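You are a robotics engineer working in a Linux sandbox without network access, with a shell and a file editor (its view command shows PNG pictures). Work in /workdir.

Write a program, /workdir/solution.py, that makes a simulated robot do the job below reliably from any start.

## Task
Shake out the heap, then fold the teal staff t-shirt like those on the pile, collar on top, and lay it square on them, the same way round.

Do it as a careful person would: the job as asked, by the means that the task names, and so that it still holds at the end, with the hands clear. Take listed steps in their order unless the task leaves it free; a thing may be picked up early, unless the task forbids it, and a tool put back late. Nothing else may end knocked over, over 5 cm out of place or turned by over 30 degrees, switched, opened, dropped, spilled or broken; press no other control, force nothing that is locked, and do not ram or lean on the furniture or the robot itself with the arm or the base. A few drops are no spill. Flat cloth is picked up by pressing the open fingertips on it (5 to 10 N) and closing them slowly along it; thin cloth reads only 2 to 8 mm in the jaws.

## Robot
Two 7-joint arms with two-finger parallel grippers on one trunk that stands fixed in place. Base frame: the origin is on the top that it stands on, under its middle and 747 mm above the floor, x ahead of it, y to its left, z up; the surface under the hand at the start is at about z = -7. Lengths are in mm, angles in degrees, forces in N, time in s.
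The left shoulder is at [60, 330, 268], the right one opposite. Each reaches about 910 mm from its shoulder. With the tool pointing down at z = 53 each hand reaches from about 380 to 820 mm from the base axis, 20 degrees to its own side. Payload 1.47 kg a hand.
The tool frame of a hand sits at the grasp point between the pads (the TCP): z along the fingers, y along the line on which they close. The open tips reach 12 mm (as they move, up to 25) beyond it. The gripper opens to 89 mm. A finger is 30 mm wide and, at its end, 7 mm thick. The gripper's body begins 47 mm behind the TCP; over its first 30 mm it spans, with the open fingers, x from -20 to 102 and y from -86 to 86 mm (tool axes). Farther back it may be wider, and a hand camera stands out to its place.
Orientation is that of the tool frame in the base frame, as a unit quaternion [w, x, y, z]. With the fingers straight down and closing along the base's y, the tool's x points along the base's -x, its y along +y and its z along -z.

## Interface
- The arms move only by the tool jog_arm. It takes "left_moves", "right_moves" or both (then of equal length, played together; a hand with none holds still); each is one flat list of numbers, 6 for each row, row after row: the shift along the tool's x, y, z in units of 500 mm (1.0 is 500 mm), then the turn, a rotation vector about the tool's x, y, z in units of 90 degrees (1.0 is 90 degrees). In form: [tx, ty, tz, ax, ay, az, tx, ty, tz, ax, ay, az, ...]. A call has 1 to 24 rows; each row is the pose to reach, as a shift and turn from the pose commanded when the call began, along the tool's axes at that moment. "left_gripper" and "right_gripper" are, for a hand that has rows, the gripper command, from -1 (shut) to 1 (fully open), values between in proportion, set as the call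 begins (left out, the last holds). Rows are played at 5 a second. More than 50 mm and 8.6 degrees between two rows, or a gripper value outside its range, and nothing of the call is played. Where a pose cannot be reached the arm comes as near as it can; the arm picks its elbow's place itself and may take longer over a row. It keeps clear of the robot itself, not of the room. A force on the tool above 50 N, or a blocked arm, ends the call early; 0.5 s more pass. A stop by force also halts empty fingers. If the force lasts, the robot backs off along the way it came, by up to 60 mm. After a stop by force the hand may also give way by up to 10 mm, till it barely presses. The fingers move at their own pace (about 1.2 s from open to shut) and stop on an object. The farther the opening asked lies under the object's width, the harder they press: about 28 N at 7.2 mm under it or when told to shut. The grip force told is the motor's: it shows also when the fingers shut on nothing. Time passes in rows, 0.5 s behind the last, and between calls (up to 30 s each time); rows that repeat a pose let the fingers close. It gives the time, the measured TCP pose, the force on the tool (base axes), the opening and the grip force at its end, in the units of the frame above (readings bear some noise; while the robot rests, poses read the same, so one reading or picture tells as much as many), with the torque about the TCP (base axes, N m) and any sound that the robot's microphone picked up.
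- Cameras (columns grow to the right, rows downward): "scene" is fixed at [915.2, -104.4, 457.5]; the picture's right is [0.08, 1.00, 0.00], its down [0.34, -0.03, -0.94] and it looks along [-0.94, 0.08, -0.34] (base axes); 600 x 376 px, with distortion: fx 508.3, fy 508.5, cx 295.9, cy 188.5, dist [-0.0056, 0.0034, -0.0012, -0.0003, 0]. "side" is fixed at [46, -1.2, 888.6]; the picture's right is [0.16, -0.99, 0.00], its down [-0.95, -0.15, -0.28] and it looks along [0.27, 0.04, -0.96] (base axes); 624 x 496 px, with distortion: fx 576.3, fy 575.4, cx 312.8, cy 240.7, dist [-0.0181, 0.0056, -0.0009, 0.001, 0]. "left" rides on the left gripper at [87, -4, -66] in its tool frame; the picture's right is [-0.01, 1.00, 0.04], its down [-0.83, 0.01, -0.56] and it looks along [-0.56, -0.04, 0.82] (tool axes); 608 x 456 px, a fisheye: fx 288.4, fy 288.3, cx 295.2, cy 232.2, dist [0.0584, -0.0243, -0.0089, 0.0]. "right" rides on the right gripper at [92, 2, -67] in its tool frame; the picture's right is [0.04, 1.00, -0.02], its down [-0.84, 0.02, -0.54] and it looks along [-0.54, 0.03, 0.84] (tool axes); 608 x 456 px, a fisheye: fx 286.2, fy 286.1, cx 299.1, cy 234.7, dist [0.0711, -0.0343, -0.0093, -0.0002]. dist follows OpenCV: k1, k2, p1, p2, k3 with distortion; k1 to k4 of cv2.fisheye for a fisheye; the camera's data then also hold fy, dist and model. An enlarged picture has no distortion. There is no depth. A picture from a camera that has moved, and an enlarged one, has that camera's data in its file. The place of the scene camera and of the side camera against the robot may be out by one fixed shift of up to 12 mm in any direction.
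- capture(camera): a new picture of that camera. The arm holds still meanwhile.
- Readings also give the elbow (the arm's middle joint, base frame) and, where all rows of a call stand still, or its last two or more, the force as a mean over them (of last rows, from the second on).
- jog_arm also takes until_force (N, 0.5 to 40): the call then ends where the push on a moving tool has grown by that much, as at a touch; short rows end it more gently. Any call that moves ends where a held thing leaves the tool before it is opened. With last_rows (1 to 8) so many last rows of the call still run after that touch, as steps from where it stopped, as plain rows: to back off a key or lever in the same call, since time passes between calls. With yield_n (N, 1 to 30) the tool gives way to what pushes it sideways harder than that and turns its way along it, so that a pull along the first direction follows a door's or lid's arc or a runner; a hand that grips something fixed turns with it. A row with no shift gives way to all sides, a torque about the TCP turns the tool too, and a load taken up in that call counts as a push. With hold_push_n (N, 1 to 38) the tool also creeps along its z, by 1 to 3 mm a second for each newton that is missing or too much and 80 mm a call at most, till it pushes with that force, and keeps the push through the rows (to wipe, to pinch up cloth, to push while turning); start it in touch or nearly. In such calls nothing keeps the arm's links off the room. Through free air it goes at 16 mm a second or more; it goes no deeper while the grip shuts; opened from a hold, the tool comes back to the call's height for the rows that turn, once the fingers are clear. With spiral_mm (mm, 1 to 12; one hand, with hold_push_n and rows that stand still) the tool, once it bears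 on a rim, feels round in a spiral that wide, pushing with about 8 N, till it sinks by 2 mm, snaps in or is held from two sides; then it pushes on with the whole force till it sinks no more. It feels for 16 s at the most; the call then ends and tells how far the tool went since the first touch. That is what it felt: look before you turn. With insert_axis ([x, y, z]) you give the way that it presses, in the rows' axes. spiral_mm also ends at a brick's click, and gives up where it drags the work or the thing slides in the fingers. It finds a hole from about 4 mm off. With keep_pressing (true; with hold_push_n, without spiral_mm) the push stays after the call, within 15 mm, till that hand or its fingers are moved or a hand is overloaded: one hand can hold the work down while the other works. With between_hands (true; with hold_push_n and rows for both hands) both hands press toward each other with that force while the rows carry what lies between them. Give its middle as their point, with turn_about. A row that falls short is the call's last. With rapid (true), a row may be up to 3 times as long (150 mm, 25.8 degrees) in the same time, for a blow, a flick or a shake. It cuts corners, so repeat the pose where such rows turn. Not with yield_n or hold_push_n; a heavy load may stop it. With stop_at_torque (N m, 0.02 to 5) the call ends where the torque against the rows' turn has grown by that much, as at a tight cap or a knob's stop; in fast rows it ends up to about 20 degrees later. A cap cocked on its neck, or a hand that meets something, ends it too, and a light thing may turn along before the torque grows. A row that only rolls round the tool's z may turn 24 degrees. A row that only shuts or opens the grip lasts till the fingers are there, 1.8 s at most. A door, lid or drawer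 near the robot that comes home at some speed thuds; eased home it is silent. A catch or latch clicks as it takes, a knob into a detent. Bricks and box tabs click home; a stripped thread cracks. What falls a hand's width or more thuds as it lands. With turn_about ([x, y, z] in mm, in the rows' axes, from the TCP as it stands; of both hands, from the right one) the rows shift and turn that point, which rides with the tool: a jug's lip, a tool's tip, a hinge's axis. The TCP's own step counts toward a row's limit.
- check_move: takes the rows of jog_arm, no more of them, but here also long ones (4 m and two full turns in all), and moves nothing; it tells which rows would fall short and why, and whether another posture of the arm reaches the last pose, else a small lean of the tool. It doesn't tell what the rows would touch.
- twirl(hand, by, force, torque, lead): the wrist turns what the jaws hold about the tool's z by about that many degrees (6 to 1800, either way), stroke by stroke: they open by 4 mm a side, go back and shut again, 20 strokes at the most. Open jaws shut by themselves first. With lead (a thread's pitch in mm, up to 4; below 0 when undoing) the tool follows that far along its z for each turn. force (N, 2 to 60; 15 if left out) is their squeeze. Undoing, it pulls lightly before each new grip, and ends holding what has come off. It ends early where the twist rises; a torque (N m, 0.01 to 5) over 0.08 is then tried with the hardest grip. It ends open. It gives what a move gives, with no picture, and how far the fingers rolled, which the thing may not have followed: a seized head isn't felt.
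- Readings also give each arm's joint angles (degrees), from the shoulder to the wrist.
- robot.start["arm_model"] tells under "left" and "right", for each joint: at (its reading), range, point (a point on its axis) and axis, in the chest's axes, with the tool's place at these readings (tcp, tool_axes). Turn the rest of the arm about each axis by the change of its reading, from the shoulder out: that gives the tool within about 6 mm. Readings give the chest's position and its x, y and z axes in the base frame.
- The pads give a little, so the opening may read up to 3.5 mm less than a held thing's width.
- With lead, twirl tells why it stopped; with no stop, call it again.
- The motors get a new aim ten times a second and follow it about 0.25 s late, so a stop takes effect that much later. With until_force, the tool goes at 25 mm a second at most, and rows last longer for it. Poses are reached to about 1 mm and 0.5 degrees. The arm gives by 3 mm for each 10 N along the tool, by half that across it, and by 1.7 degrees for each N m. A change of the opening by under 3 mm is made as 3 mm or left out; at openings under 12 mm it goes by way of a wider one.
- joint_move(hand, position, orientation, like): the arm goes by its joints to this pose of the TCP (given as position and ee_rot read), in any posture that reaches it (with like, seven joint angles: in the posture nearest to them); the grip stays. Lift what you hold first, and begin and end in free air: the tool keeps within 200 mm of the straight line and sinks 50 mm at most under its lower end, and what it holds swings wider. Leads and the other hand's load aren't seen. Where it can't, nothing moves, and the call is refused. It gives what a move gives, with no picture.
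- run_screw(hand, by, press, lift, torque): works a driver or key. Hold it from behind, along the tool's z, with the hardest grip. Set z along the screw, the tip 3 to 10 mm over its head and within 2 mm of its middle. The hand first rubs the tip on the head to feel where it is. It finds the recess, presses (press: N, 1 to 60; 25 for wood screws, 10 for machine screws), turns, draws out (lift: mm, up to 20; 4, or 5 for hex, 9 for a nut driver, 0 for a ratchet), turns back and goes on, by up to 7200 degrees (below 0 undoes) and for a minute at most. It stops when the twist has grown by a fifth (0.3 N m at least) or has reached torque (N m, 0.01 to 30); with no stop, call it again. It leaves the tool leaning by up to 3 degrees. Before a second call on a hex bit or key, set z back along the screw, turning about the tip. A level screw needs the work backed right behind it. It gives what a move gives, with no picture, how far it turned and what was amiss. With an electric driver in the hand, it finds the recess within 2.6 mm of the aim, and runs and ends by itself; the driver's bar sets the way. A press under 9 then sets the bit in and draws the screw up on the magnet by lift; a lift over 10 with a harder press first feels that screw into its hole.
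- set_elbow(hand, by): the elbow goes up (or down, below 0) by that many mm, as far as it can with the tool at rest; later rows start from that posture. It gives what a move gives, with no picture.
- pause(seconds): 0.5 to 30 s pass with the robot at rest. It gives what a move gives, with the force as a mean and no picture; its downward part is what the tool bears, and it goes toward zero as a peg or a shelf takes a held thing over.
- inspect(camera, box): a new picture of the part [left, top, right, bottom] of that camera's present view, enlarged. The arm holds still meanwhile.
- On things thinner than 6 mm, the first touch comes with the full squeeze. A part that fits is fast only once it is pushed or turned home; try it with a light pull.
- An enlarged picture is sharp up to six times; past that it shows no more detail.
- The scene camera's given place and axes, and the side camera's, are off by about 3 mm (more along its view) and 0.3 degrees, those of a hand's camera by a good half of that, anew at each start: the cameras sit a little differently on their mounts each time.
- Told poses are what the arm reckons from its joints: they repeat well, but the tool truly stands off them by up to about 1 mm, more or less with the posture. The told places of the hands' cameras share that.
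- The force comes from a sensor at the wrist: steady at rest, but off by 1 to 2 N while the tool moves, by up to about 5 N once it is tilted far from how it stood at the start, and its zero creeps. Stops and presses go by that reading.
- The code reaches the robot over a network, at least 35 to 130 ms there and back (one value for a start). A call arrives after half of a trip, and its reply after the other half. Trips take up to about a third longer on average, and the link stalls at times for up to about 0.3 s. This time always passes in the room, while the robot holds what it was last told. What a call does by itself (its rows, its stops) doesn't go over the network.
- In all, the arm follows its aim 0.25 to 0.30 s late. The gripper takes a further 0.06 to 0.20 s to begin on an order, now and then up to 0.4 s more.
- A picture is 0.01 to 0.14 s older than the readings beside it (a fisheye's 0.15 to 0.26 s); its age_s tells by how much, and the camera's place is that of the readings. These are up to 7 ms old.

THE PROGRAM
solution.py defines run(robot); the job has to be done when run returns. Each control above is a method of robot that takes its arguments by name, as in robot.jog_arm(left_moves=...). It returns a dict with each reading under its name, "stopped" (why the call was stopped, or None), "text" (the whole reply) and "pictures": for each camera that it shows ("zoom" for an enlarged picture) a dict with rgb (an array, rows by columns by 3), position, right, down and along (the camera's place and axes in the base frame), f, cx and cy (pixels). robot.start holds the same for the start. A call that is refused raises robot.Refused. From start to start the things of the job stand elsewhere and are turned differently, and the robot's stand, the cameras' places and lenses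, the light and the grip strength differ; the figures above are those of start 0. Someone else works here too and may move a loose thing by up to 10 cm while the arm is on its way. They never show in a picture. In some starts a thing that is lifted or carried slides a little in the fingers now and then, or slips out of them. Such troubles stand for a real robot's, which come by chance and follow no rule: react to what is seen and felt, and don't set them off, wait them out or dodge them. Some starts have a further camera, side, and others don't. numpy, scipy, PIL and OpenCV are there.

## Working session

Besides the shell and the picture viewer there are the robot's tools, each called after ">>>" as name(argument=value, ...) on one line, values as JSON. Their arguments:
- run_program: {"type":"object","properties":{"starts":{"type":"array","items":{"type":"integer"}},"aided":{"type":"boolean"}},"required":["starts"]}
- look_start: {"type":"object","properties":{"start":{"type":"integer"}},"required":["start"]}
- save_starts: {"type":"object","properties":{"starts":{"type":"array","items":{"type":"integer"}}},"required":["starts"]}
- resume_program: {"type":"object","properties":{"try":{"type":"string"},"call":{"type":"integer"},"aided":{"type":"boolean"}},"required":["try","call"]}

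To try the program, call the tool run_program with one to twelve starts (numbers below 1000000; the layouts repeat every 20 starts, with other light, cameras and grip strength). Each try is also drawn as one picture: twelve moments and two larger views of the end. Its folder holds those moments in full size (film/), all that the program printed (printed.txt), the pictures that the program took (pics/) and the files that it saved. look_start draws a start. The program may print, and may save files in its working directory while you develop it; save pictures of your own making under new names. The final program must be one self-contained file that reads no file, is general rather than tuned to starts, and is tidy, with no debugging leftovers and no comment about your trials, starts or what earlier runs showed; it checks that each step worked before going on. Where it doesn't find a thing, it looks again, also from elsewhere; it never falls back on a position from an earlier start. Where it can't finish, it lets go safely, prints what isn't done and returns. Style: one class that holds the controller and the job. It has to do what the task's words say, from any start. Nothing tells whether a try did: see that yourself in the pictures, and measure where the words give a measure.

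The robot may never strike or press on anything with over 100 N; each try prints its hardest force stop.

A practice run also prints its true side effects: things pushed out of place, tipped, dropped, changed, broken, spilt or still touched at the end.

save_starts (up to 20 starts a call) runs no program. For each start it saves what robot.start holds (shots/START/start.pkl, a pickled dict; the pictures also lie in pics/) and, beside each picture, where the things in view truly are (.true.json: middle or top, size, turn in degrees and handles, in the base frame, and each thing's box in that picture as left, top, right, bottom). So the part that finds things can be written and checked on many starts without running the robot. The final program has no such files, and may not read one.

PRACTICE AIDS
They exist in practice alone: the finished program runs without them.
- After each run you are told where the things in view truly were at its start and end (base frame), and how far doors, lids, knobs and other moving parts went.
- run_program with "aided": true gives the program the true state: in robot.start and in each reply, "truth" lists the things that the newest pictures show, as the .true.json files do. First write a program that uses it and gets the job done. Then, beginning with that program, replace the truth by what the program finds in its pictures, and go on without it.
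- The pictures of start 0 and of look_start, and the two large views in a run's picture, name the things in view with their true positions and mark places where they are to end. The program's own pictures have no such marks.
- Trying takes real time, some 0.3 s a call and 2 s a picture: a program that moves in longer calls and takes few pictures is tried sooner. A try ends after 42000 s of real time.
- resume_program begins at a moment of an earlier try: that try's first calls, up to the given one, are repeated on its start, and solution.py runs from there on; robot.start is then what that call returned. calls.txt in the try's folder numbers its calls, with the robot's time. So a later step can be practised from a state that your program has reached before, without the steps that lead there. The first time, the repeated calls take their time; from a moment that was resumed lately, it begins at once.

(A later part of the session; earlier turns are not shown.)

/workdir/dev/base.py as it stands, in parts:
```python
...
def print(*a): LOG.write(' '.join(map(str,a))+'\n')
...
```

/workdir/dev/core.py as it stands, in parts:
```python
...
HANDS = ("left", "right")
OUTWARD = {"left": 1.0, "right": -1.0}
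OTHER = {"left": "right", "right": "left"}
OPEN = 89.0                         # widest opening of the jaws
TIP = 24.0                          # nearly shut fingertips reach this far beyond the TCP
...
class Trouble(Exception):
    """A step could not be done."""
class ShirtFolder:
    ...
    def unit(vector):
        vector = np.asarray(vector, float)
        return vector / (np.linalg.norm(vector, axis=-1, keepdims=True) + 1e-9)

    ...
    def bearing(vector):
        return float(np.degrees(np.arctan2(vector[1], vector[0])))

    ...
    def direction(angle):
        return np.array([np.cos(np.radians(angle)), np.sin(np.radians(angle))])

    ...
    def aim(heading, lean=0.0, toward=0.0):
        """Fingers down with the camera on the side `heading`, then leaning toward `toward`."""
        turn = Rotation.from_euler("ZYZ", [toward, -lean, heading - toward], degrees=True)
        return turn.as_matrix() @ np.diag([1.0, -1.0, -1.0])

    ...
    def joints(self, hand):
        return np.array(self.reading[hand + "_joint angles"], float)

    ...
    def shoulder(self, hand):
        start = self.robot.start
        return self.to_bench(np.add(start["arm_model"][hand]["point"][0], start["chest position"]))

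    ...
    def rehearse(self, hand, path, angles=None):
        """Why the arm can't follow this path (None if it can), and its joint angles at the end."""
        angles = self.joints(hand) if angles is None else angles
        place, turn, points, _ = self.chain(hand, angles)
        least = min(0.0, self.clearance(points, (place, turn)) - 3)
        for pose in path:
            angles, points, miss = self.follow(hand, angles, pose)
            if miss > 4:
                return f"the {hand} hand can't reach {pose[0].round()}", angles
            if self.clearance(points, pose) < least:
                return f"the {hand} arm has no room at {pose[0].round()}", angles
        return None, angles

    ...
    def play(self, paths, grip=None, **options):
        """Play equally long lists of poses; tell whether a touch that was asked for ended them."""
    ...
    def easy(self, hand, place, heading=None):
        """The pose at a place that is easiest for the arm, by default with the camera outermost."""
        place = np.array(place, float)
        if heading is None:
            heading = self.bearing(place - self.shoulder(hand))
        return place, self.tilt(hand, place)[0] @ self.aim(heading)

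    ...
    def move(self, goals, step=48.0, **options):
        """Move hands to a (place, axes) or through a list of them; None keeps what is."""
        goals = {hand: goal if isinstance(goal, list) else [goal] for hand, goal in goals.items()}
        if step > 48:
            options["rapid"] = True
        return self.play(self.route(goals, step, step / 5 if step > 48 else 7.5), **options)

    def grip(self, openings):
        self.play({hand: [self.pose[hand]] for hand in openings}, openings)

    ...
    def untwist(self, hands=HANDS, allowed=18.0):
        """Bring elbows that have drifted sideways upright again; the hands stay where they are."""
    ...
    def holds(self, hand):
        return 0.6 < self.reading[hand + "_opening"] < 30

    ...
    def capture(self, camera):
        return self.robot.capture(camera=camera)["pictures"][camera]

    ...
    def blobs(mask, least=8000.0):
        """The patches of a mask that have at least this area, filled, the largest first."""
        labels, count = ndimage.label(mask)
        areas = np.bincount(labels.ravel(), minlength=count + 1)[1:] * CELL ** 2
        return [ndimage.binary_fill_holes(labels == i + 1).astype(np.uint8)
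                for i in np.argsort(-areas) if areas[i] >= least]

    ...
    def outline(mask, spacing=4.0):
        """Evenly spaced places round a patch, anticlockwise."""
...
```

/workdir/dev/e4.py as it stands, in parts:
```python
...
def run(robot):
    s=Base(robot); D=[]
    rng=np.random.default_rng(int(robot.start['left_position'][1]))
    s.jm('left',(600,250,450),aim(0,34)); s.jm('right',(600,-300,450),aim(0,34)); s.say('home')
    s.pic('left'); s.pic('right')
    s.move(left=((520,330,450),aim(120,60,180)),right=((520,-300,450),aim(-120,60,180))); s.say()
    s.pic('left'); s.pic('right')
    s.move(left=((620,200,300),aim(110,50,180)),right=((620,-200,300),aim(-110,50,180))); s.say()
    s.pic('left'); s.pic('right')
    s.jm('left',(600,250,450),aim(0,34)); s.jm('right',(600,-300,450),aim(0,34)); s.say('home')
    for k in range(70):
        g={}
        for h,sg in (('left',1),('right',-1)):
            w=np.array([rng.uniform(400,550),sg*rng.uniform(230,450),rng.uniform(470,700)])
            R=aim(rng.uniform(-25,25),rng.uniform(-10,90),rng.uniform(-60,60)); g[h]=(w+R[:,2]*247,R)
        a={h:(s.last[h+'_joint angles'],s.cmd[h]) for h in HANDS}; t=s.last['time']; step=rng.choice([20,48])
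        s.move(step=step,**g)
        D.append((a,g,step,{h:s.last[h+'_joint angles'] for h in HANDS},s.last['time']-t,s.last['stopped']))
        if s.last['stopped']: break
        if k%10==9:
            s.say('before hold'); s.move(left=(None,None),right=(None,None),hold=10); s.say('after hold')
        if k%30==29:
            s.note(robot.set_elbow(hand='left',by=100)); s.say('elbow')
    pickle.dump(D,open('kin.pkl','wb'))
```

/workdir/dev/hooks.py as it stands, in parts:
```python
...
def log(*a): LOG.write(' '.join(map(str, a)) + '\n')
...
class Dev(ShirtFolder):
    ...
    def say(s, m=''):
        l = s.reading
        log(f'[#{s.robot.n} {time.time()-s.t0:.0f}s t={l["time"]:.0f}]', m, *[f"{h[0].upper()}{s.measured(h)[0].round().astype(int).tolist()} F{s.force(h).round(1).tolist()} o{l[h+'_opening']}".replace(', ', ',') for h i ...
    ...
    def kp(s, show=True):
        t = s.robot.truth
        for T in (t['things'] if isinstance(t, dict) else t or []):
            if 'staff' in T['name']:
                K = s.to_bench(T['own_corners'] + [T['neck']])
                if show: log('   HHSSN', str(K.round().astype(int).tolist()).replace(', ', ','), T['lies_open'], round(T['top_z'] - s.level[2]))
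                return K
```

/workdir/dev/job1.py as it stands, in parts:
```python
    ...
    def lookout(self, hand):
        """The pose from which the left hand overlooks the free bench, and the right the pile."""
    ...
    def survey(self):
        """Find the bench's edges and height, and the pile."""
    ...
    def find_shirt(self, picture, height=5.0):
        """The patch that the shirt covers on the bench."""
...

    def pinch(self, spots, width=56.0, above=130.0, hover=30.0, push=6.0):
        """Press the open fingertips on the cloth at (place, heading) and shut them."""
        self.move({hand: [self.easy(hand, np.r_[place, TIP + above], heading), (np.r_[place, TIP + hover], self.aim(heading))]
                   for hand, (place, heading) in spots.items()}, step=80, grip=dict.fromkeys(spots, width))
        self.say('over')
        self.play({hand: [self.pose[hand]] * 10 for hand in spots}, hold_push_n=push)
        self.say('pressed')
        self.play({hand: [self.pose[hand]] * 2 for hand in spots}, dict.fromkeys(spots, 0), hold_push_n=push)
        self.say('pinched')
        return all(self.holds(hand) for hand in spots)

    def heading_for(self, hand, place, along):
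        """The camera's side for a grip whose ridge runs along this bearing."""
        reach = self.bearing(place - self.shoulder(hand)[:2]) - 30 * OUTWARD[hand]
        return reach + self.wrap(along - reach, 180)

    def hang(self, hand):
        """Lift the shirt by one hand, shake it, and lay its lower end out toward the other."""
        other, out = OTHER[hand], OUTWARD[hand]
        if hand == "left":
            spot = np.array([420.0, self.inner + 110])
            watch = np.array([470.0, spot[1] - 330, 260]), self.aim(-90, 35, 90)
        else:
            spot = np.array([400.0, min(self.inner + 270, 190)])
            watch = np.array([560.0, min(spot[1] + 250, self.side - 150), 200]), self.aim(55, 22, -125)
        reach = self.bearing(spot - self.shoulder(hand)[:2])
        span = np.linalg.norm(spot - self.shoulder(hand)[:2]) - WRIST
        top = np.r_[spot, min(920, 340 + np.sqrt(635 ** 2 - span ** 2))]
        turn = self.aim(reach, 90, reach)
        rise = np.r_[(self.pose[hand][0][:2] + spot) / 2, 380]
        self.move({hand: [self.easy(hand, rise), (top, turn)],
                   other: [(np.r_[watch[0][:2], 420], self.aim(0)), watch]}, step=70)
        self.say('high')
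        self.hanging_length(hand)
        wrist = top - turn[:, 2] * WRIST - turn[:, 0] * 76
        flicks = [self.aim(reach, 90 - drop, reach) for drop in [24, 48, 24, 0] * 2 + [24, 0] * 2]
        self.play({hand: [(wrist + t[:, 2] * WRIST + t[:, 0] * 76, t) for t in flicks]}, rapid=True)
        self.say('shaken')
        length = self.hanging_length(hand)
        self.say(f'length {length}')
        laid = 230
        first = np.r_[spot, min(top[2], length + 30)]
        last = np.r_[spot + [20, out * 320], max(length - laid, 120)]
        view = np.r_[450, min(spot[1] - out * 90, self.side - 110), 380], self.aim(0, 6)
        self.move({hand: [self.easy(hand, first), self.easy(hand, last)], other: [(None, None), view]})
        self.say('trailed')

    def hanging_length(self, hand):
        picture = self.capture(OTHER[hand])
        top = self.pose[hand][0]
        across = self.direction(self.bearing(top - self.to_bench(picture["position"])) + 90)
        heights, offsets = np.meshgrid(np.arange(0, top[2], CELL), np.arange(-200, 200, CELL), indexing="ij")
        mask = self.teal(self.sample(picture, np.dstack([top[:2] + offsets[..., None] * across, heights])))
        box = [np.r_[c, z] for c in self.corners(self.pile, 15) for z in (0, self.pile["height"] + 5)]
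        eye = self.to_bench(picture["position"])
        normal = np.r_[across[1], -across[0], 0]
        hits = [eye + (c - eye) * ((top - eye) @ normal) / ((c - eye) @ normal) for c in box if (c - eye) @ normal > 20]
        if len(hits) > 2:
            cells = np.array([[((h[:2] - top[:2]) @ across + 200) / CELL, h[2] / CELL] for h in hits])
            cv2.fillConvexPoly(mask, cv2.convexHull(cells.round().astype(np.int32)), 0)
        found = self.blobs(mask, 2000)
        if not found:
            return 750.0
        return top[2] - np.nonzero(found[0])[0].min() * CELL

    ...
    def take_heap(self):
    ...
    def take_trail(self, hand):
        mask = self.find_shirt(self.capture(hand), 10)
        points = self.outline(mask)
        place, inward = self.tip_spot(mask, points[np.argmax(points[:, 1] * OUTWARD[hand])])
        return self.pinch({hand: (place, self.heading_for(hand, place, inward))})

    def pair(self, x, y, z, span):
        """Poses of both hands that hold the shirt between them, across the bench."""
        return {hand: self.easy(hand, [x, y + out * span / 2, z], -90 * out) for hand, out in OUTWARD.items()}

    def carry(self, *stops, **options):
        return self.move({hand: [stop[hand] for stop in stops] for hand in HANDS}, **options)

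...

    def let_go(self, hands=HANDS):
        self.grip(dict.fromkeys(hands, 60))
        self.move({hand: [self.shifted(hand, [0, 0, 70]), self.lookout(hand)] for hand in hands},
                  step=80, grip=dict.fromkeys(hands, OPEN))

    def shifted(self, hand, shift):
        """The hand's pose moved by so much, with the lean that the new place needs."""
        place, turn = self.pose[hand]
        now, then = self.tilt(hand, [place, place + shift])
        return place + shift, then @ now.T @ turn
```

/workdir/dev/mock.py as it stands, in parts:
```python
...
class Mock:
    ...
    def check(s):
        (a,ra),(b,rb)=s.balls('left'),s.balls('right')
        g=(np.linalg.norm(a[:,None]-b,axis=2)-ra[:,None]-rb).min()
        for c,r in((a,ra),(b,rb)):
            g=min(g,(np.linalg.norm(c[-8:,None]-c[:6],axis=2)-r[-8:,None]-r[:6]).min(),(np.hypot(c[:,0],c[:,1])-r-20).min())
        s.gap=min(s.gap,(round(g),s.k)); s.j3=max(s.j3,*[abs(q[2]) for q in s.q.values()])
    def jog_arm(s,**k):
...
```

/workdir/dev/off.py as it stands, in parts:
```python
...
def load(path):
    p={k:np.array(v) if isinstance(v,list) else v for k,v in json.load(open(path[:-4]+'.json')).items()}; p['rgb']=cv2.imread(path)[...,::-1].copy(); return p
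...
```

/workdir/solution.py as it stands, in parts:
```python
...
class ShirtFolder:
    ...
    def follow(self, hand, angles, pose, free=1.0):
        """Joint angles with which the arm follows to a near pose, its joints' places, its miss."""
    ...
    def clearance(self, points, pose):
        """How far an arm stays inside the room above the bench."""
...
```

View /workdir/v/a.jpg

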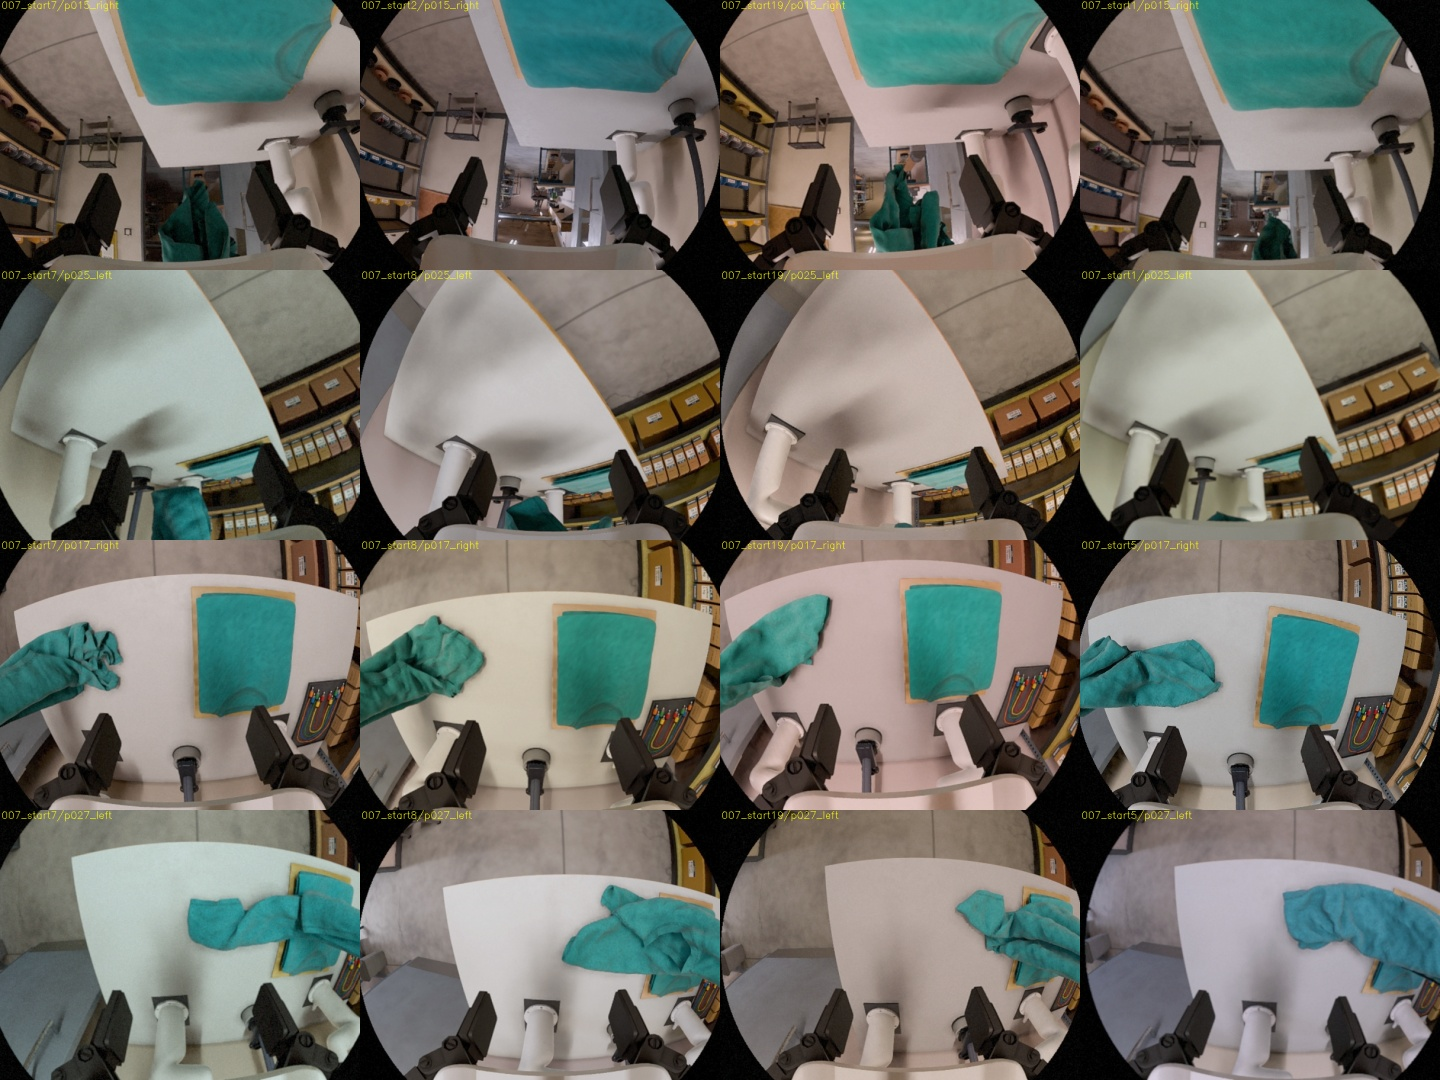

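```bash
cd /workdir && python - <<'E'
s=open('dev/job1.py').read()
a=s.index("    def pinch(self"); b=s.index("    def heading_for")
s=s[:a]+'''    def pinch(self, spots, width=56.0, above=130.0, thick=False):
        """Press the open fingertips on the cloth at (place, heading) and shut them."""
        self.move({hand: [self.easy(hand, np.r_[place, TIP + above], heading),
                          (np.r_[place, TIP + 45], self.aim(heading)),
                          (np.r_[place, TIP + (22 if thick else 4)], self.aim(heading))]
                   for hand, (place, heading) in spots.items()}, step=80, grip=dict.fromkeys(spots, width))
        self.say('over')
        if thick:
            self.play({hand: [self.pose[hand]] * 6 for hand in spots}, hold_push_n=6)
            self.say('pressed')
        self.play({hand: [self.pose[hand]] * 2 for hand in spots}, dict.fromkeys(spots, 0), hold_push_n=6)
        self.say('pinched')
        return all(self.holds(hand) for hand in spots)

'''+s[b:]
s=s.replace("""        self.say('high')
        self.hanging_length(hand)
""","")
s=s.replace("self.aim(-90, 35, 90)","self.aim(-90, 55, 90)").replace("self.aim(55, 22, -125)","self.aim(55, 28, -125)")
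s=s.replace("""        length = self.hanging_length(hand)
        self.say(f'length {length}')
""","""        length = self.hanging_length(hand)
        while length is None:
            if self.pose[hand][0][2] < 350:
                raise Trouble("no cloth hangs from the hand")
            self.move({hand: self.easy(hand, self.pose[hand][0] - [0, 0, 140])}, step=80)
            length = self.hanging_length(hand)
        self.say(f'length {length}')
""").replace("return 750.0","return None").replace("min(top[2], length + 30)","min(self.pose[hand][0][2], length + 30)").replace("found = self.blobs(mask, 2000)","found = self.blobs(mask, 1200)")
a=s.index("    def let_go"); b=s.index("    def shifted")
s=s[:a]+'''    def let_go(self, views):
        """Open these hands and take them up to their poses."""
        self.play({hand: [self.pose[hand]] * 2 for hand in views}, dict.fromkeys(views, 45))
        self.move({hand: [self.shifted(hand, [0, 0, 70]), view] for hand, view in views.items()},
                  step=80, grip=dict.fromkeys(views, OPEN))
        self.untwist(views)

'''+s[b:]
s=s.rstrip('\n')+'''

    # --------------------------------------------------------------- spreading

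    def shake_out(self, z, most):
        """Lift the shirt in both hands, pull it just taut and shake it; tell the hands' distance."""
        x, y = 520, min((self.side + self.inner) / 2, self.side - 50 - most / 2)
        thin = all(self.reading[hand + "_opening"] < 6 for hand in HANDS)
        least = min(max(self.span() - 15, 420 if thin else 300), most - 20)
        low = {hand: self.shifted(hand, [0, 0, max(0, 120 - self.pose[hand][0][2])]) for hand in HANDS}
        self.carry(low, self.pair(460, y, 400, min(least, 420)), self.pair(x, y, z, least), step=70)
        self.carry(self.pair(x, y, z, most), step=5, until_force=2.5)
        span = self.span() - 8
        self.say(f'stretched {span:.0f}')
        self.untwist()
        self.play({hand: [(place + np.array([50, 0, -100]) * dip, turn) for dip in [1, 0] * 3 + [0]]
                   for hand, (place, turn) in self.pair(x, y, z, span).items()}, rapid=True)
        return span

    def lay_out(self, y, span, depth):
        """Lay the hanging shirt down toward the robot, with its lower end near the far edge."""
        x, near = self.front - 105, 235
        y = min(y, self.side - 30 - span / 2)
        slack = min(span - 20, 2 * (self.side - 70 - y))
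        knee = max(depth - (x - near) * 1.1, 130)
        self.carry(self.pair(x + 35, y, depth + 35, span), self.pair(near, y, knee, slack),
                   self.pair(near + 15, y, 110, slack - 20))

    def find_hem(self, mask):
        """The left and the right corner of the hem, if it lies straight along the far side."""
        points = self.outline(mask)
        back, ahead = (self.unit(np.roll(points, shift, 0) - points) for shift in (9, -9))
        sharp = np.degrees(np.arctan2(ahead[:, 0] * back[:, 1] - ahead[:, 1] * back[:, 0],
                                      (ahead * back).sum(axis=1))) % 360
        corners = np.nonzero((sharp < 125) & (sharp == ndimage.minimum_filter1d(sharp, 15, mode="wrap")))[0]

        def stretch(first, count):
            part = np.roll(points, -first, 0)[:count + 1]
            along = self.unit(part[-1] - part[0])
            return along, np.abs((part - part[0]) @ [-along[1], along[0]]).max()

        for right, left in zip(corners, np.roll(corners, -1)):
            along, wobble = stretch(right, (left - right) % len(points))
            flanks = [stretch(right - 22, 22), stretch(left, 22)]
            if (400 < np.linalg.norm(points[left] - points[right]) < 530 and along[1] > 0.75 and wobble < 32
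                    and all(abs(side @ along) < 0.5 and bend < 10 for side, bend in flanks)):
                return points[left], points[right]
        return None

    def take_far_tip(self, hand, mask):
        points = self.outline(mask)
        points = points[(np.linalg.norm(points - self.shoulder(hand)[:2], axis=1) < 725) & (points[:, 0] < self.front)]
        place, inward = self.tip_spot(mask, points[np.argmax(points[:, 0])])
        return self.pinch({hand: (place, self.heading_for(hand, place, inward))})

    def take_hem(self, corners):
        along = self.unit(corners[0] - corners[1])
        inward = np.array([-along[1], along[0]])
        return self.pinch({hand: (corner - along * OUTWARD[hand] * 22 + inward * 20, self.bearing(-along * OUTWARD[hand]))
                           for hand, corner in zip(HANDS, corners)})


'''
open('dev/job1.py','w').write(s)
E
cat > dev/e6.py <<'E'
    def tip_spot(s, mask, tip):
        if s.mock and s.pose['left'][0][2] > 500: return np.array([420, s.inner + 200]), 90
        if s.mock and s.pose['right'][0][2] > 500: return np.array([400, min(190, s.inner + 270)]), -90
        if s.mock and s.holds('left'): return np.array([480, 200]), 170
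        return super().tip_spot(mask, tip)
    def hanging_length(s, h): return 750. if s.mock else super().hanging_length(h)
    def looks(s): return {h: s.lookout(h) for h in HANDS}
    def see(s, m):
        s.capture('right'); p = s.capture('left'); K = s.kp(); s.say(m); return s.find_shirt(p), K
    def unfold(s):
        s.take_heap(); s.hang('left'); s.take_trail('right'); s.kp()
        s.grip({'left': OPEN}); s.hang('right'); s.take_trail('left'); s.kp()
        hand = 'right'; mid = (s.side + s.inner) / 2
        for i in range(4):
            span = s.shake_out(620 if i == 0 else 700, 690)
            depth = 400 if span > 675 or i == 0 else 520 if span > 585 else 660
            s.lay_out(min(mid, 200) if depth == 400 and hand == 'right' else mid, span, depth)
            s.let_go({hand: s.lookout(hand) if hand == 'left' else (np.array([450, min(mid, 90), 490.]), s.aim(0, 6))})
            mask = s.find_shirt(s.capture(hand)); s.kp(); hem = s.find_hem(mask); s.say(f'LAID {i} {hem}')
            if s.mock and i == 1: hem = np.array([[540, mid + 232], [540, mid - 232]])
            if hem is not None: break
            if i == 3: raise Trouble('no hem')
            s.take_far_tip(hand, mask); hand = OTHER[hand]
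        s.let_go(s.looks())
        s.take_hem(hem); span = s.shake_out(720, 500)
        s.lay_out(mid, span, 660); s.let_go(s.looks())
    def edge(s, mask, p, u):
        d = np.arange(0, 400.); return p + u * d[np.argmax(s.at(mask, p + d[:, None] * u) < .5)]
    def two(s, c, z, span, ang, lean=0):
        v = s.direction(ang + 90); o = {}
        for h in HANDS:
            p = np.r_[c + v * OUTWARD[h] * span / 2, z]; hd = ang - 90 * OUTWARD[h]
            o[h] = (p, s.aim(hd, lean, ang)) if lean else s.easy(h, p, hd)
        return o
    def fold_o(s, a):
        mask, K = s.see('COLLAR'); f = s.front; y = (s.side + s.inner) / 2; X = np.array([1., 0]); Y = np.array([0, 1.])
        N = np.array([f - 60, y]) if s.mock else K[4, :2]
        P = [N - X * 30 + Y * a * o if s.mock else s.edge(mask, N - X * 110 + Y * a * o, X) for o in (1, -1)]
        s.pinch({h: (np.minimum(p - X * 18, [f - 26, 999]), -90 * OUTWARD[h]) for h, p in zip(HANDS, P)}, width=46)
        span = s.shake_out(710, 2 * a + 50); s.capture('scene'); s.capture('left'); K = s.kp()
        d = 620 if s.mock else 710 - K[:2, 2].mean()
        s.carry(s.pair(f - 70, y, d + 35, span), s.pair(f - 350, y, 340, span))
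        s.capture('scene'); s.capture('right'); s.capture('left'); K = s.kp(); s.say('HALF')
        H = np.array([[f - 50, y + 230], [f - 50, y - 230]]) if s.mock else np.array(sorted(K[:2, :2], key=lambda p: -p[1]))
        ang = s.bearing(H[0] - H[1]) - 90; u, v = s.direction(ang), s.direction(ang + 90)
        c = H.mean(0) + u * (12 - 18 - (a - 137) * .33)
        s.carry(s.two(c - u * 250, 300, span, ang), s.two(c - u * 110, 210, span, ang), s.two(c - u * 5, 75, span, ang, 25), s.two(c, 35, span, ang, 25), step=40)
        s.let_go(s.looks()); s.capture('scene'); mask, K = s.see('HALVED')
        W = s.pile['width']; e = c - u * 140 - v * (W / 2 + 6)
        A, B = (e + u * 160, e - u * 160) if s.mock else (s.edge(mask, e, u), s.edge(mask, e, -u))
        A = A - u * 34; B = B + u * 24; span = np.linalg.norm(A - B); log('line', A, B, span)
        s.pinch({'left': (A, ang - 175), 'right': (B, ang)}, width=50, thick=True)
        def rot(c, z, an):
            o = {}
            for h in HANDS:
                p = np.r_[c + s.direction(an + 90) * OUTWARD[h] * span / 2, z]; r = s.bearing(p - s.shoulder(h))
                o[h] = s.easy(h, p, r + np.clip(an - 90 * OUTWARD[h] - r, -155, 155))
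            return o
        m = (A + B) / 2
        s.carry(rot(m + v * 10, 120, ang - 90), rot(m + v * 40, 330, ang - 60), rot(np.array([450, min(y, 150)]), 600, 0)); s.untwist()
        s.capture('scene'); s.capture('left'); s.kp(); s.say('LIFTED')
        pa = s.pile['angle']; u, v = s.direction(pa), s.direction(pa + 90); top = s.pile['height']
        m = s.pile['middle'] + u * (s.pile['length'] / 2 - 28 - span / 2)
        def at(off, z, lean):
            o = rot(m + v * off, top + z, pa + 90)
            for h in HANDS:
                p = o[h][0]; r = s.bearing(p - s.shoulder(h)); hd = r + np.clip(pa + 90 - 90 * OUTWARD[h] - r, -155, 155)
                need = np.degrees(np.arccos(-o[h][1][2, 2]))
                if h == 'left': o[h] = p, s.aim(hd, max(need, 50 if z > 200 else 35), r)
                elif lean: o[h] = p, s.aim(hd, lean, pa - 90)
            return o
        far = -W / 2 + 25
        while np.linalg.norm(at(far, 275, 0)['left'][0] - s.shoulder('left')) > 870: far += 5
        s.carry(at(130, 560, 0)); s.untwist(); s.say('over pile'); log(s.joints('left'), s.joints('right'))
        s.carry(at(100, 510, 0), at(-W / 2 + 105, 372, 0), at(far, 265, 0), step=30); s.capture('scene'); s.capture('right'); s.kp(); s.say('FLAP')
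        s.carry(at(far + 25, 235, 0), at(W / 2 - 95, 130, 20), at(W / 2 - 8, 42, 35), step=30); s.capture('scene'); s.say('DOWN'); log(s.joints('left'), s.joints('right'))
        s.grip(dict.fromkeys(HANDS, 30))
        s.move({h: (s.pose[h][0] - s.pose[h][1][:, 2] * 60, None) for h in HANDS})
        s.let_go(s.looks()); s.capture('scene'); s.capture('right'); s.capture('left'); s.kp(); s.say('END')
    def fold_r(s, a):
        mask, K = s.see('COLLAR'); f = s.front; y = (s.side + s.inner) / 2; X = np.array([1., 0]); Y = np.array([0, 1.])
        N = np.array([f - 60, y]) if s.mock else K[4, :2]; y = N[1]; b = 215
        P = [N - X * 30 + Y * b * o if s.mock else s.edge(mask, N - X * 110 + Y * b * o, X) for o in (1, -1)]
        P = [np.minimum(p - X * 45, [f - 26, 999]) for p in P]
        s.pinch({h: (p, 0) for h, p in zip(HANDS, P)}, width=50, thick=True)
        def st(off, z, lean): return {h: (np.r_[p[0], y + OUTWARD[h] * off, z], s.aim(0, lean, -90 * OUTWARD[h])) for h, p in zip(HANDS, P)}
        s.carry(st(185, 90, 10), st(130, 115, 22), st(70, 90, 30), st(52, 55, 30), step=30)
        s.grip(dict.fromkeys(HANDS, 35)); s.carry(st(90, 150, 30))
        s.let_go(s.looks()); s.capture('scene'); mask, K = s.see('PREFOLDED')
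        if not s.mock: N = K[4, :2]
        s.move({h: [(np.r_[N[0] - 40, N[1] + OUTWARD[h] * a, z], s.aim(90 * OUTWARD[h], 8, -90 * OUTWARD[h])) for z in (160, 80, 46)] for h in HANDS}, step=80, grip=dict.fromkeys(HANDS, 56))
        s.play({h: [s.pose[h]] * 6 for h in HANDS}, hold_push_n=6)
        s.play({h: [s.pose[h]] * 2 for h in HANDS}, dict.fromkeys(HANDS, 0), hold_push_n=6); s.say('pinched')
        y = s.inner + 190
        def pr(x, yy, z): return {h: s.easy(h, [x, yy + OUTWARD[h] * a, z], 90 * OUTWARD[h]) for h in HANDS}
        s.carry(pr(N[0] - 60, N[1], 150), pr(450, y, 450), pr(420, y, 700)); s.untwist()
        s.capture('scene'); s.capture('left'); s.capture('right'); K = s.kp(); s.say('HANGING')
        d = 620 if s.mock else 700 - K[:2, 2].min()
        s.carry(pr(335, y, d + 25), pr(335, y, d + 20), pr(610, y, 335), step=35); s.capture('scene'); s.capture('left'); s.capture('right'); K = s.kp(); s.say('HALF')
        x = 300 if s.mock else K[:2, 0].mean()
        s.carry(pr(580, y, 290), pr(x + 130, y, 200), pr(x + 25, y, 55), step=40)
        s.let_go(s.looks()); s.capture('scene'); s.see('END')
    def job(s):
        s.mock = type(s.robot.r).__name__ == 'Mock'
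        s.survey(); log(s.front, s.side, round(s.inner), s.level, {k: np.round(v, 1).tolist() for k, v in s.pile.items()})
        k = s.robot.r.n if s.mock else int(np.argmin(np.linalg.norm(np.array(STARTS) - s.robot.start['left_position'], axis=1)))
        fn, a = VAR.get(k, ('o', 205)); log('variant', k, fn, a)
        s.unfold(); getattr(s, 'fold_' + fn)(a)
VAR = {7: ('o', 205), 8: ('r', 90), 12: ('o', 160), 19: ('r', 90), 1: ('o', 205), 2: ('o', 160), 3: ('r', 90), 4: ('o', 205), 5: ('r', 105), 6: ('o', 160), 13: ('o', 205), 14: ('r', 105)}
def run(robot):
    s = Dev(robot)
    try: s.job()
    except Exception as e: log([(f.name, f.lineno) for f in traceback.extract_tb(e.__traceback__)]); s.say(repr(e))
E
python - <<'E'
import pickle,json,glob,numpy as np
S=[pickle.load(open(f'/workdir/shots/{n}/start.pkl','rb'))['left_position'] for n in range(20)]
open('/workdir/dev/starts.py','w').write('STARTS = '+str([list(map(float,s)) for s in S])+'\n')
for n in range(20):
    th=[t for f in glob.glob(f'/workdir/shots/{n}/pics/*.true.json') for t in json.load(open(f))['things']]
    t=[t for t in th if 'staff' in t['name']][0]; print(n,S[n],t['centre'][:2],(np.array(t['own_corners']+[t['neck']])-t['centre'])[:,:2].astype(int).tolist())
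E
cat dev/core.py dev/job1.py dev/hooks.py dev/e6.py dev/starts.py > solution.py && python dev/mock.py
```

```text
0 [452.7, 95.9, 273.3] [278.0, -43.0] [[4, 92], [41, -6], [-115, 66], [77, 73], [-7, -119]]
1 [389.0, 391.3, 284.5] [302.0, 123.0] [[-73, 101], [-75, 42], [-120, 81], [68, 51], [-42, -117]]
2 [335.8, 386.3, 366.5] [282.0, 173.0] [[-14, 93], [19, -9], [-130, 73], [55, 73], [-25, -111]]
3 [329.0, 421.1, 378.0] [299.0, 49.0] [[-1, 50], [13, -56], [-132, 79], [63, 17], [-108, -32]]
4 [359.5, 370.6, 344.4] [300.0, 123.0] [[-3, 94], [18, -12], [-121, 86], [63, 66], [-37, -108]]
5 [385.7, 451.2, 332.6] [263.0, 171.0] [[9, 97], [47, -10], [-105, 64], [89, 62], [-2, -127]]
6 [340.4, 382.7, 374.0] [288.0, 114.0] [[-2, 94], [17, -12], [-120, 89], [64, 64], [-39, -107]]
7 [393.2, 367.8, 298.8] [248.0, 117.0] [[4, -94], [-18, 11], [121, -86], [-62, -66], [37, 107]]
8 [353.7, 371.0, 359.6] [195.0, 172.0] [[14, -92], [-19, 10], [130, -71], [-55, -72], [24, 112]]
9 [387.7, 56.4, 326.3] [240.0, -63.0] [[11, -93], [-18, 10], [128, -76], [-57, -70], [28, 111]]
10 [325.4, 329.4, 369.8] [298.0, 110.0] [[-3, 95], [-61, 68], [-124, 80], [62, 58], [-40, -114]]
11 [408.9, 502.9, 378.3] [293.0, 133.0] [[-4, 93], [18, -12], [-122, 84], [62, 66], [-35, -108]]
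12 [358.2, 381.0, 330.2] [224.0, 148.0] [[14, -93], [-19, 10], [130, -72], [-55, -72], [25, 111]]
13 [391.1, 519.7, 371.8] [264.0, 192.0] [[-1, 77], [20, -36], [-145, -11], [67, 47], [-34, -131]]
14 [370.7, 387.9, 349.6] [290.0, 120.0] [[20, 92], [-43, 17], [-100, 86], [83, 58], [-27, -110]]
15 [286.3, 437.0, 282.7] [236.0, 153.0] [[13, -92], [-19, 10], [130, -72], [-55, -71], [25, 112]]
16 [399.1, 501.3, 304.2] [283.0, 141.0] [[-17, 126], [-91, 74], [-129, 76], [58, 69], [-32, -114]]
17 [423.7, 386.4, 321.5] [290.0, 122.0] [[-3, 94], [17, -12], [-120, 87], [63, 65], [-38, -108]]
18 [384.9, 512.3, 289.9] [235.0, 106.0] [[8, -94], [-19, 10], [125, -80], [-60, -69], [31, 109]]
19 [367.2, 137.8, 363.9] [241.0, 3.0] [[5, -93], [-18, 11], [123, -83], [-61, -67], [34, 109]]
0 t 66 gap (45, 18) j3 27 | [#30 1s t=66] Trouble("the right hand can't reach [430.  52. 458.]") L[250,304,110] F[0.0,0.0,0.0] o3 R[250,-278,110] F[0.0,0.0,0.
1 t 158 gap (-33, 80) j3 38 | [#83 3s t=158] Trouble('the left arm has no room at [ 232. -146.  605.]') L[450,281,600] F[0.0,0.0,0.0] o3 R[450,19,600] F[0.0,0.0
2 t 65 gap (76, 18) j3 58 | [#30 1s t=65] Trouble("the right hand can't reach [427.  66. 454.]") L[250,521,110] F[0.0,0.0,0.0] o3 R[250,-121,110] F[0.0,0.0,0.
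3 t 162 gap (14, 62) j3 50 | [#88 3s t=162] END L[450,181,490] F[0.0,0.0,0.0] o89 R[450,-288,490] F[0.0,0.0,0.0] o89
4 t 64 gap (65, 18) j3 45 | [#31 1s t=64] AssertionError(('joint_move', [452.86682686181814, 74.24040091559324, 481.0])) L[250,490,110] F[0.0,0.0,0.0] o3 R[45
5 t 62 gap (85, 18) j3 44 | [#29 1s t=62] Trouble("the right hand can't reach [450.  90. 490.]") L[250,516,110] F[0.0,0.0,0.0] o3 R[250,-116,110] F[0.0,0.0,0.
6 t 65 gap (60, 18) j3 44 | [#31 1s t=65] AssertionError(('joint_move', [453.85924108525046, 67.91015595270315, 482.99999999999994])) L[250,484,110] F[0.0,0.0
7 t 63 gap (73, 18) j3 40 | [#29 1s t=63] Trouble("the right hand can't reach [450.  90. 490.]") L[250,506,110] F[0.0,0.0,0.0] o3 R[250,-106,110] F[0.0,0.0,0.
8 t 64 gap (77, 9) j3 53 | [#30 1s t=64] Trouble("the right hand can't reach [427.  66. 454.]") L[250,521,110] F[0.0,0.0,0.0] o3 R[250,-121,110] F[0.0,0.0,0.
9 t 65 gap (63, 29) j3 30 | [#30 1s t=65] Trouble("the right hand can't reach [450.  62. 490.]") L[250,312,110] F[0.0,0.0,0.0] o3 R[250,-270,110] F[0.0,0.0,0.
10 t 155 gap (-33, 80) j3 41 | [#82 3s t=155] Trouble('the left arm has no room at [290.   1. 604.]') L[450,281,600] F[0.0,0.0,0.0] o3 R[450,19,600] F[0.0,0.0,0.
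11 t 63 gap (90, 18) j3 41 | [#29 1s t=63] Trouble("the right hand can't reach [450.  90. 490.]") L[250,520,110] F[0.0,0.0,0.0] o3 R[250,-120,110] F[0.0,0.0,0.
12 t 62 gap (81, 18) j3 47 | [#29 1s t=62] Trouble("the right hand can't reach [427.  67. 455.]") L[250,508,110] F[0.0,0.0,0.0] o3 R[250,-108,110] F[0.0,0.0,0.
13 t 64 gap (77, 18) j3 51 | [#31 1s t=64] AssertionError(('joint_move', [452.86682686181814, 74.24040091559324, 481.0])) L[250,521,110] F[0.0,0.0,0.0] o3 R[45
14 t 162 gap (14, 62) j3 38 | [#88 3s t=162] END L[450,246,490] F[0.0,0.0,0.0] o89 R[450,-228,490] F[0.0,0.0,0.0] o89
15 t 63 gap (60, 9) j3 47 | [#29 1s t=63] Trouble("the right hand can't reach [427.  66. 455.]") L[250,518,110] F[0.0,0.0,0.0] o3 R[250,-118,110] F[0.0,0.0,0.
16 t 62 gap (70, 18) j3 42 | [#29 1s t=62] Trouble("the right hand can't reach [450.  90. 490.]") L[250,510,110] F[0.0,0.0,0.0] o3 R[250,-110,110] F[0.0,0.0,0.
17 t 64 gap (91, 18) j3 39 | [#31 1s t=64] AssertionError(('joint_move', [454.3222793312762, 64.73999152945464, 485.0])) L[250,508,110] F[0.0,0.0,0.0] o3 R[450
18 t 63 gap (73, 9) j3 41 | [#29 1s t=63] Trouble("the right hand can't reach [450.  90. 490.]") L[250,496,110] F[0.0,0.0,0.0] o3 R[250,-96,110] F[0.0,0.0,0.0
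19 t 63 gap (43, 18) j3 38 | [#29 1s t=63] Trouble("the right hand can't reach [450.  90. 490.]") L[250,376,110] F[0.0,0.0,0.0] o3 R[250,-206,110] F[0.0,0.0,0.
```

```bash
cd /workdir && sed -i "s/(np.array(\[450, min(mid, 90), 490.\]), s.aim(0, 6))/s.easy(hand, [440, 50, 450], 0)/" dev/e6.py && cat > dev/b.sh <<'E'
cd /workdir; cat dev/core.py dev/job1.py dev/hooks.py dev/$1.py dev/starts.py > solution.py
E
sh dev/b.sh e6 && python dev/mock.py | cut -c1-130; Q=1 python dev/mock.py 7 | tail -8
```

```text
0 t 104 gap (-16, 34) j3 43 | [#48 2s t=104] Trouble('the left arm has no room at [472. 296. 344.]') L[520,306,28] F[0.0,0.0,0.0] 
1 t 158 gap (-33, 80) j3 38 | [#83 3s t=158] Trouble('the left arm has no room at [ 232. -146.  605.]') L[450,281,600] F[0.0,0.0,0
2 t 183 gap (-32, 82) j3 58 | [#99 3s t=183] END L[450,294,490] F[0.0,0.0,0.0] o89 R[450,-206,490] F[0.0,0.0,0.0] o89
3 t 162 gap (14, 62) j3 50 | [#88 3s t=162] END L[450,181,490] F[0.0,0.0,0.0] o89 R[450,-288,490] F[0.0,0.0,0.0] o89
4 t 155 gap (-33, 80) j3 41 | [#82 3s t=155] Trouble('the left arm has no room at [255. -24. 604.]') L[450,281,600] F[0.0,0.0,0.0]
5 t 161 gap (14, 62) j3 44 | [#88 3s t=161] END L[450,277,490] F[0.0,0.0,0.0] o89 R[450,-216,490] F[0.0,0.0,0.0] o89
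6 t 156 gap (-33, 80) j3 44 | [#82 2s t=156] Trouble('the left arm has no room at [271. -41. 604.]') L[450,281,600] F[0.0,0.0,0.0]
7 t 157 gap (-33, 80) j3 44 | [#82 3s t=157] Trouble('the left arm has no room at [295.  19. 604.]') L[450,281,600] F[0.0,0.0,0.0]
8 t 158 gap (14, 63) j3 53 | [#87 3s t=158] END L[450,289,490] F[0.0,0.0,0.0] o89 R[450,-201,490] F[0.0,0.0,0.0] o89
9 t 180 gap (-93, 86) j3 48 | [#97 3s t=180] END L[450,62,490] F[0.0,0.0,0.0] o89 R[450,-460,490] F[0.0,0.0,0.0] o89
10 t 155 gap (-33, 80) j3 38 | [#82 3s t=155] Trouble('the left arm has no room at [290.   1. 604.]') L[450,281,600] F[0.0,0.0,0.0
11 t 181 gap (-33, 81) j3 41 | [#98 3s t=181] END L[450,271,490] F[0.0,0.0,0.0] o89 R[450,-229,490] F[0.0,0.0,0.0] o89
12 t 180 gap (-33, 81) j3 48 | [#98 3s t=180] END L[450,279,490] F[0.0,0.0,0.0] o89 R[450,-213,490] F[0.0,0.0,0.0] o89
13 t 158 gap (-33, 81) j3 46 | [#83 3s t=158] Trouble('the left arm has no room at [250. -23. 604.]') L[450,281,600] F[0.0,0.0,0.0
14 t 162 gap (14, 62) j3 38 | [#88 3s t=162] END L[450,246,490] F[0.0,0.0,0.0] o89 R[450,-228,490] F[0.0,0.0,0.0] o89
15 t 180 gap (-33, 81) j3 47 | [#98 3s t=180] END L[450,277,490] F[0.0,0.0,0.0] o89 R[450,-209,490] F[0.0,0.0,0.0] o89
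16 t 181 gap (-44, 84) j3 49 | [#98 3s t=181] END L[450,297,490] F[0.0,0.0,0.0] o89 R[450,-220,490] F[0.0,0.0,0.0] o89
17 t 158 gap (-33, 80) j3 37 | [#83 2s t=158] Trouble('the left arm has no room at [284. -49. 604.]') L[450,281,600] F[0.0,0.0,0.0
18 t 171 gap (-33, 81) j3 41 | [#89 3s t=171] LinAlgError('SVD did not converge') L[239,-365,310] F[0.0,0.0,0.0] o3 R[500,-349,310
19 t 163 gap (14, 62) j3 42 | [#88 3s t=163] END L[450,167,490] F[0.0,0.0,0.0] o89 R[450,-296,490] F[0.0,0.0,0.0] o89
71 (73, 18) ([548, 487, 33], [-28, 22, 15, 134, 54, 2, -161]) ([529, 35, 33], [45, 32, -6, 113, -41, 21, -10])
72 (73, 18) ([548, 487, 33], [-28, 22, 15, 134, 54, 2, -161]) ([529, 35, 33], [45, 32, -6, 113, -41, 21, -10])
73 (73, 18) ([461, 264, 488], [-10, -12, 16, 87, 3, 98, 4]) ([442, -198, 488], [31, -12, -8, 87, -4, 99, 24])
77 (-16, 77) ([519, 117, 44], [8, 24, 17, 120, -11, 38, -144]) ([257, 128, 44], [50, 23, 17, 122, -11, 37, 77])
78 (-16, 77) ([519, 117, 44], [8, 24, 17, 120, -11, 38, -144]) ([257, 128, 44], [50, 23, 17, 122, -11, 37, 77])
79 (-16, 77) ([519, 117, 44], [8, 24, 17, 120, -11, 38, -144]) ([257, 128, 44], [50, 23, 17, 122, -11, 37, 77])
80 (-33, 80) ([461, 262, 598], [-5, -3, 14, 59, 1, 111, -84]) ([450, 0, 598], [29, 4, 13, 58, -1, 93, -47])
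7 t 157 gap (-33, 80) j3 44 | [#82 2s t=157] Trouble('the left arm has no room at [295.  19. 604.]') L[450,281,600] F[0.0,0.0,0.0] o3 R[450,19,600] F[0.0,0.0,0./workdir/solution.py:738: RuntimeWarning: invalid value encountered in arccos
  need = np.degrees(np.arccos(-o[h][1][2, 2]))
/workdir/solution.py:738: RuntimeWarning: invalid value encountered in arccos
  need = np.degrees(np.arccos(-o[h][1][2, 2]))
/workdir/solution.py:738: RuntimeWarning: invalid value encountered in arccos
  need = np.degrees(np.arccos(-o[h][1][2, 2]))
numpy/linalg/_linalg.py:2431: RuntimeWarning: invalid value encountered in det
  r = _umath_linalg.det(a, signature=signature)
```

```bash
cd /workdir && cat > dev/why.py <<'E'
"""why the guard refused in the mock: python dev/why.py start"""
import sys,os,numpy as np
sys.path.insert(0,'/workdir/dev'); import mock
os.chdir('/tmp/mock'); G={}; exec(open('/workdir/solution.py').read(),G)
for n in map(int,sys.argv[1:]):
    m=mock.Mock(n); s=G['Dev'](m); old=s.rehearse; out=[]
    def reh(h,path,angles=None):
        r=old(h,path,angles)
        if r[0]:
            a=s.joints(h) if angles is None else angles; out.clear()
            for p in path:
                a,P,miss=s.follow(h,a,p); out.append((p[0].round(),a.round(),round(s.clearance(P,p)),round(miss),P[2].round(),P[3].round(),P[4].round()))
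        return r
    s.rehearse=reh
    try: s.job()
    except Exception as e:
        for o in out[::2]: print(*o)
        print(e,s.side)
E
python - <<'E'
s=open('/workdir/dev/mock.py').read()
s=s.replace("g=(np.linalg.norm(a[:,None]-b,axis=2)-ra[:,None]-rb).min()","D=np.linalg.norm(a[:,None]-b,axis=2)-ra[:,None]-rb; g=D.min(); ij=tuple(map(int,np.unravel_index(D.argmin(),D.shape)))").replace("(round(g),s.k))","(round(g),s.k,ij if g==D.min() else ()))")
open('/workdir/dev/mock.py','w').write(s)
E
python dev/why.py 7 0; python dev/mock.py 12 9 0 2>/dev/null| cut -c1-100;  Q=1 python dev/mock.py 12 2>/dev/null | tail -14
```

```text
[436. 258. 600.] [ -4.  -2.  15.  56.   3. 115. -74.] 138 0 [ 38. 331. 563.] [ 90. 323. 564.] [318. 286. 828.]
[408. 211. 601.] [ -2.  -0.  18.  52.   8. 121. -54.] 146 0 [ 46. 332. 563.] [ 97. 320. 563.] [314. 269. 834.]
[380. 162. 602.] [ -1.  -4.  19.  58.  17. 119. -35.] 127 0 [ 27. 331. 562.] [ 77. 318. 566.] [300. 253. 830.]
[350. 113. 603.] [ -1. -12.  19.  69.  26. 111. -19.] 86 0 [-14. 328. 557.] [ 35. 314. 567.] [270. 235. 816.]
[322.  66. 603.] [ -2. -22.  20.  82.  34. 101.  -5.] 37 0 [-63. 324. 542.] [-17. 310. 560.] [229. 215. 793.]
[295.  19. 604.] [ -2. -32.  23.  93.  42.  90.   8.] -9 0 [-109.  319.  518.] [-66. 302. 544.] [182. 188. 764.]
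[268. -26. 605.] [ -4. -42.  28. 102.  49.  79.  21.] -48 0 [-148.  310.  488.] [-111.  290.  519.] [133. 153. 732.]
the left arm has no room at [295.  19. 604.] 586.0
[520. 306.  74.] [ 25.  12. -25. 133.   9.  36. -94.] 64 0 [128. 299. 562.] [180. 297. 552.] [444. 302. 321.]
[508. 304. 176.] [ 28.  -3. -27. 130.  -2.  52. -86.] 32 0 [ 62. 335. 568.] [114. 332. 570.] [432. 310. 423.]
[484. 299. 288.] [ 29. -14. -25. 122.  -6.  71. -81.] 4 0 [ 12. 365. 559.] [ 63. 360. 571.] [409. 311. 535.]
[460. 294. 400.] [ 30. -18. -22. 106.  -7.  90. -79.] -3 0 [ -2. 375. 554.] [ 48. 367. 569.] [386. 309. 647.]
[482. 294. 520.] [ 29.  -2. -26.  71.  -1. 111. -85.] 36 0 [ 65. 333. 568.] [117. 328. 570.] [407. 301. 766.]
[501. 294. 619.] [ 30.  -3. -26.  58.  -2. 106. -84.] 35 0 [ 62. 335. 568.] [114. 329. 570.] [351. 307. 828.]
[520. 294. 720.] [ 32.  -9. -22.  59.  -8.  87. -82.] 21 0 [ 35. 354. 564.] [ 86. 343. 572.] [298. 315. 850.]
the left arm has no room at [472. 296. 344.] 384.0
12 t 180 gap (-33, 81, (16, 16)) j3 48 | [#98 3s t=180] END L[450,279,490] F[0.0,0.0,0.0] o89 R[450,
9 t 180 gap (-93, 86, (15, 9)) j3 48 | [#97 3s t=180] END L[450,62,490] F[0.0,0.0,0.0] o89 R[450,-46
0 t 104 gap (-16, 34, (13, 16)) j3 43 | [#48 2s t=104] Trouble('the left arm has no room at [472. 29
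72 (60, 59, (16, 16)) ([506, 490, 33], [-28, 18, 15, 138, 74, 0, -175]) ([526, 128, 33], [52, 41, -5, 99, -33, 26, -17])
73 (60, 59, (16, 16)) ([434, 304, 488], [-27, -20, 23, 93, 8, 99, -1]) ([461, -188, 488], [37, -8, -14, 83, -4, 99, 19])
78 (-13, 78, (16, 16)) ([510, 163, 44], [24, 19, -4, 126, 2, 35, -153]) ([248, 149, 44], [58, 25, 11, 118, -7, 38, 71])
79 (-13, 78, (16, 16)) ([510, 163, 44], [24, 19, -4, 126, 2, 35, -153]) ([248, 149, 44], [58, 25, 11, 118, -7, 38, 71])
80 (-13, 78, (16, 16)) ([510, 163, 44], [24, 19, -4, 126, 2, 35, -153]) ([248, 149, 44], [58, 25, 11, 118, -7, 38, 71])
81 (-33, 81, (16, 16)) ([434, 306, 598], [14, -5, -9, 59, -1, 117, -82]) ([448, 44, 598], [35, 5, 10, 59, -1, 86, -49])
84 (-33, 81, (16, 16)) ([233, -88, 603], [16, -37, 28, 104, 37, 62, 55]) ([490, -37, 603], [27, 3, 8, 59, -1, 90, -155])
86 (-33, 81, (16, 16)) ([281, -327, 308], [69, 15, 2, 109, -2, 6, 84]) ([538, -276, 308], [12, 0, -6, 104, 0, 76, -155])
89 (-33, 81, (16, 16)) ([233, -87, 85], [69, 6, -2, 159, -1, -20, 79]) ([490, -36, 85], [40, 35, 8, 95, -33, 76, -127])
91 (-33, 81, (16, 16)) ([233, -87, 85], [69, 6, -2, 159, -1, -20, 79]) ([490, -36, 85], [40, 35, 8, 95, -33, 76, -127])
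92 (-33, 81, (16, 16)) ([220, -55, 134], [68, -12, 0, 165, 1, -9, 78]) ([483, -2, 134], [42, 35, 9, 86, -31, 85, -128])
93 (-33, 81, (16, 16)) ([220, -55, 134], [68, -12, 0, 165, 1, -9, 78]) ([483, -2, 134], [42, 35, 9, 86, -31, 85, -128])
94 (-33, 81, (16, 16)) ([434, 304, 488], [59, -24, -37, 92, -17, 102, 23]) ([461, -188, 488], [25, -8, -4, 83, -2, 99, 18])
12 t 180 gap (-33, 81, (16, 16)) j3 48 | [#98 3s t=180] END L[450,279,490] F[0.0,0.0,0.0] o89 R[450,-213,490] F[0.0,0.0,0.0] o89
```

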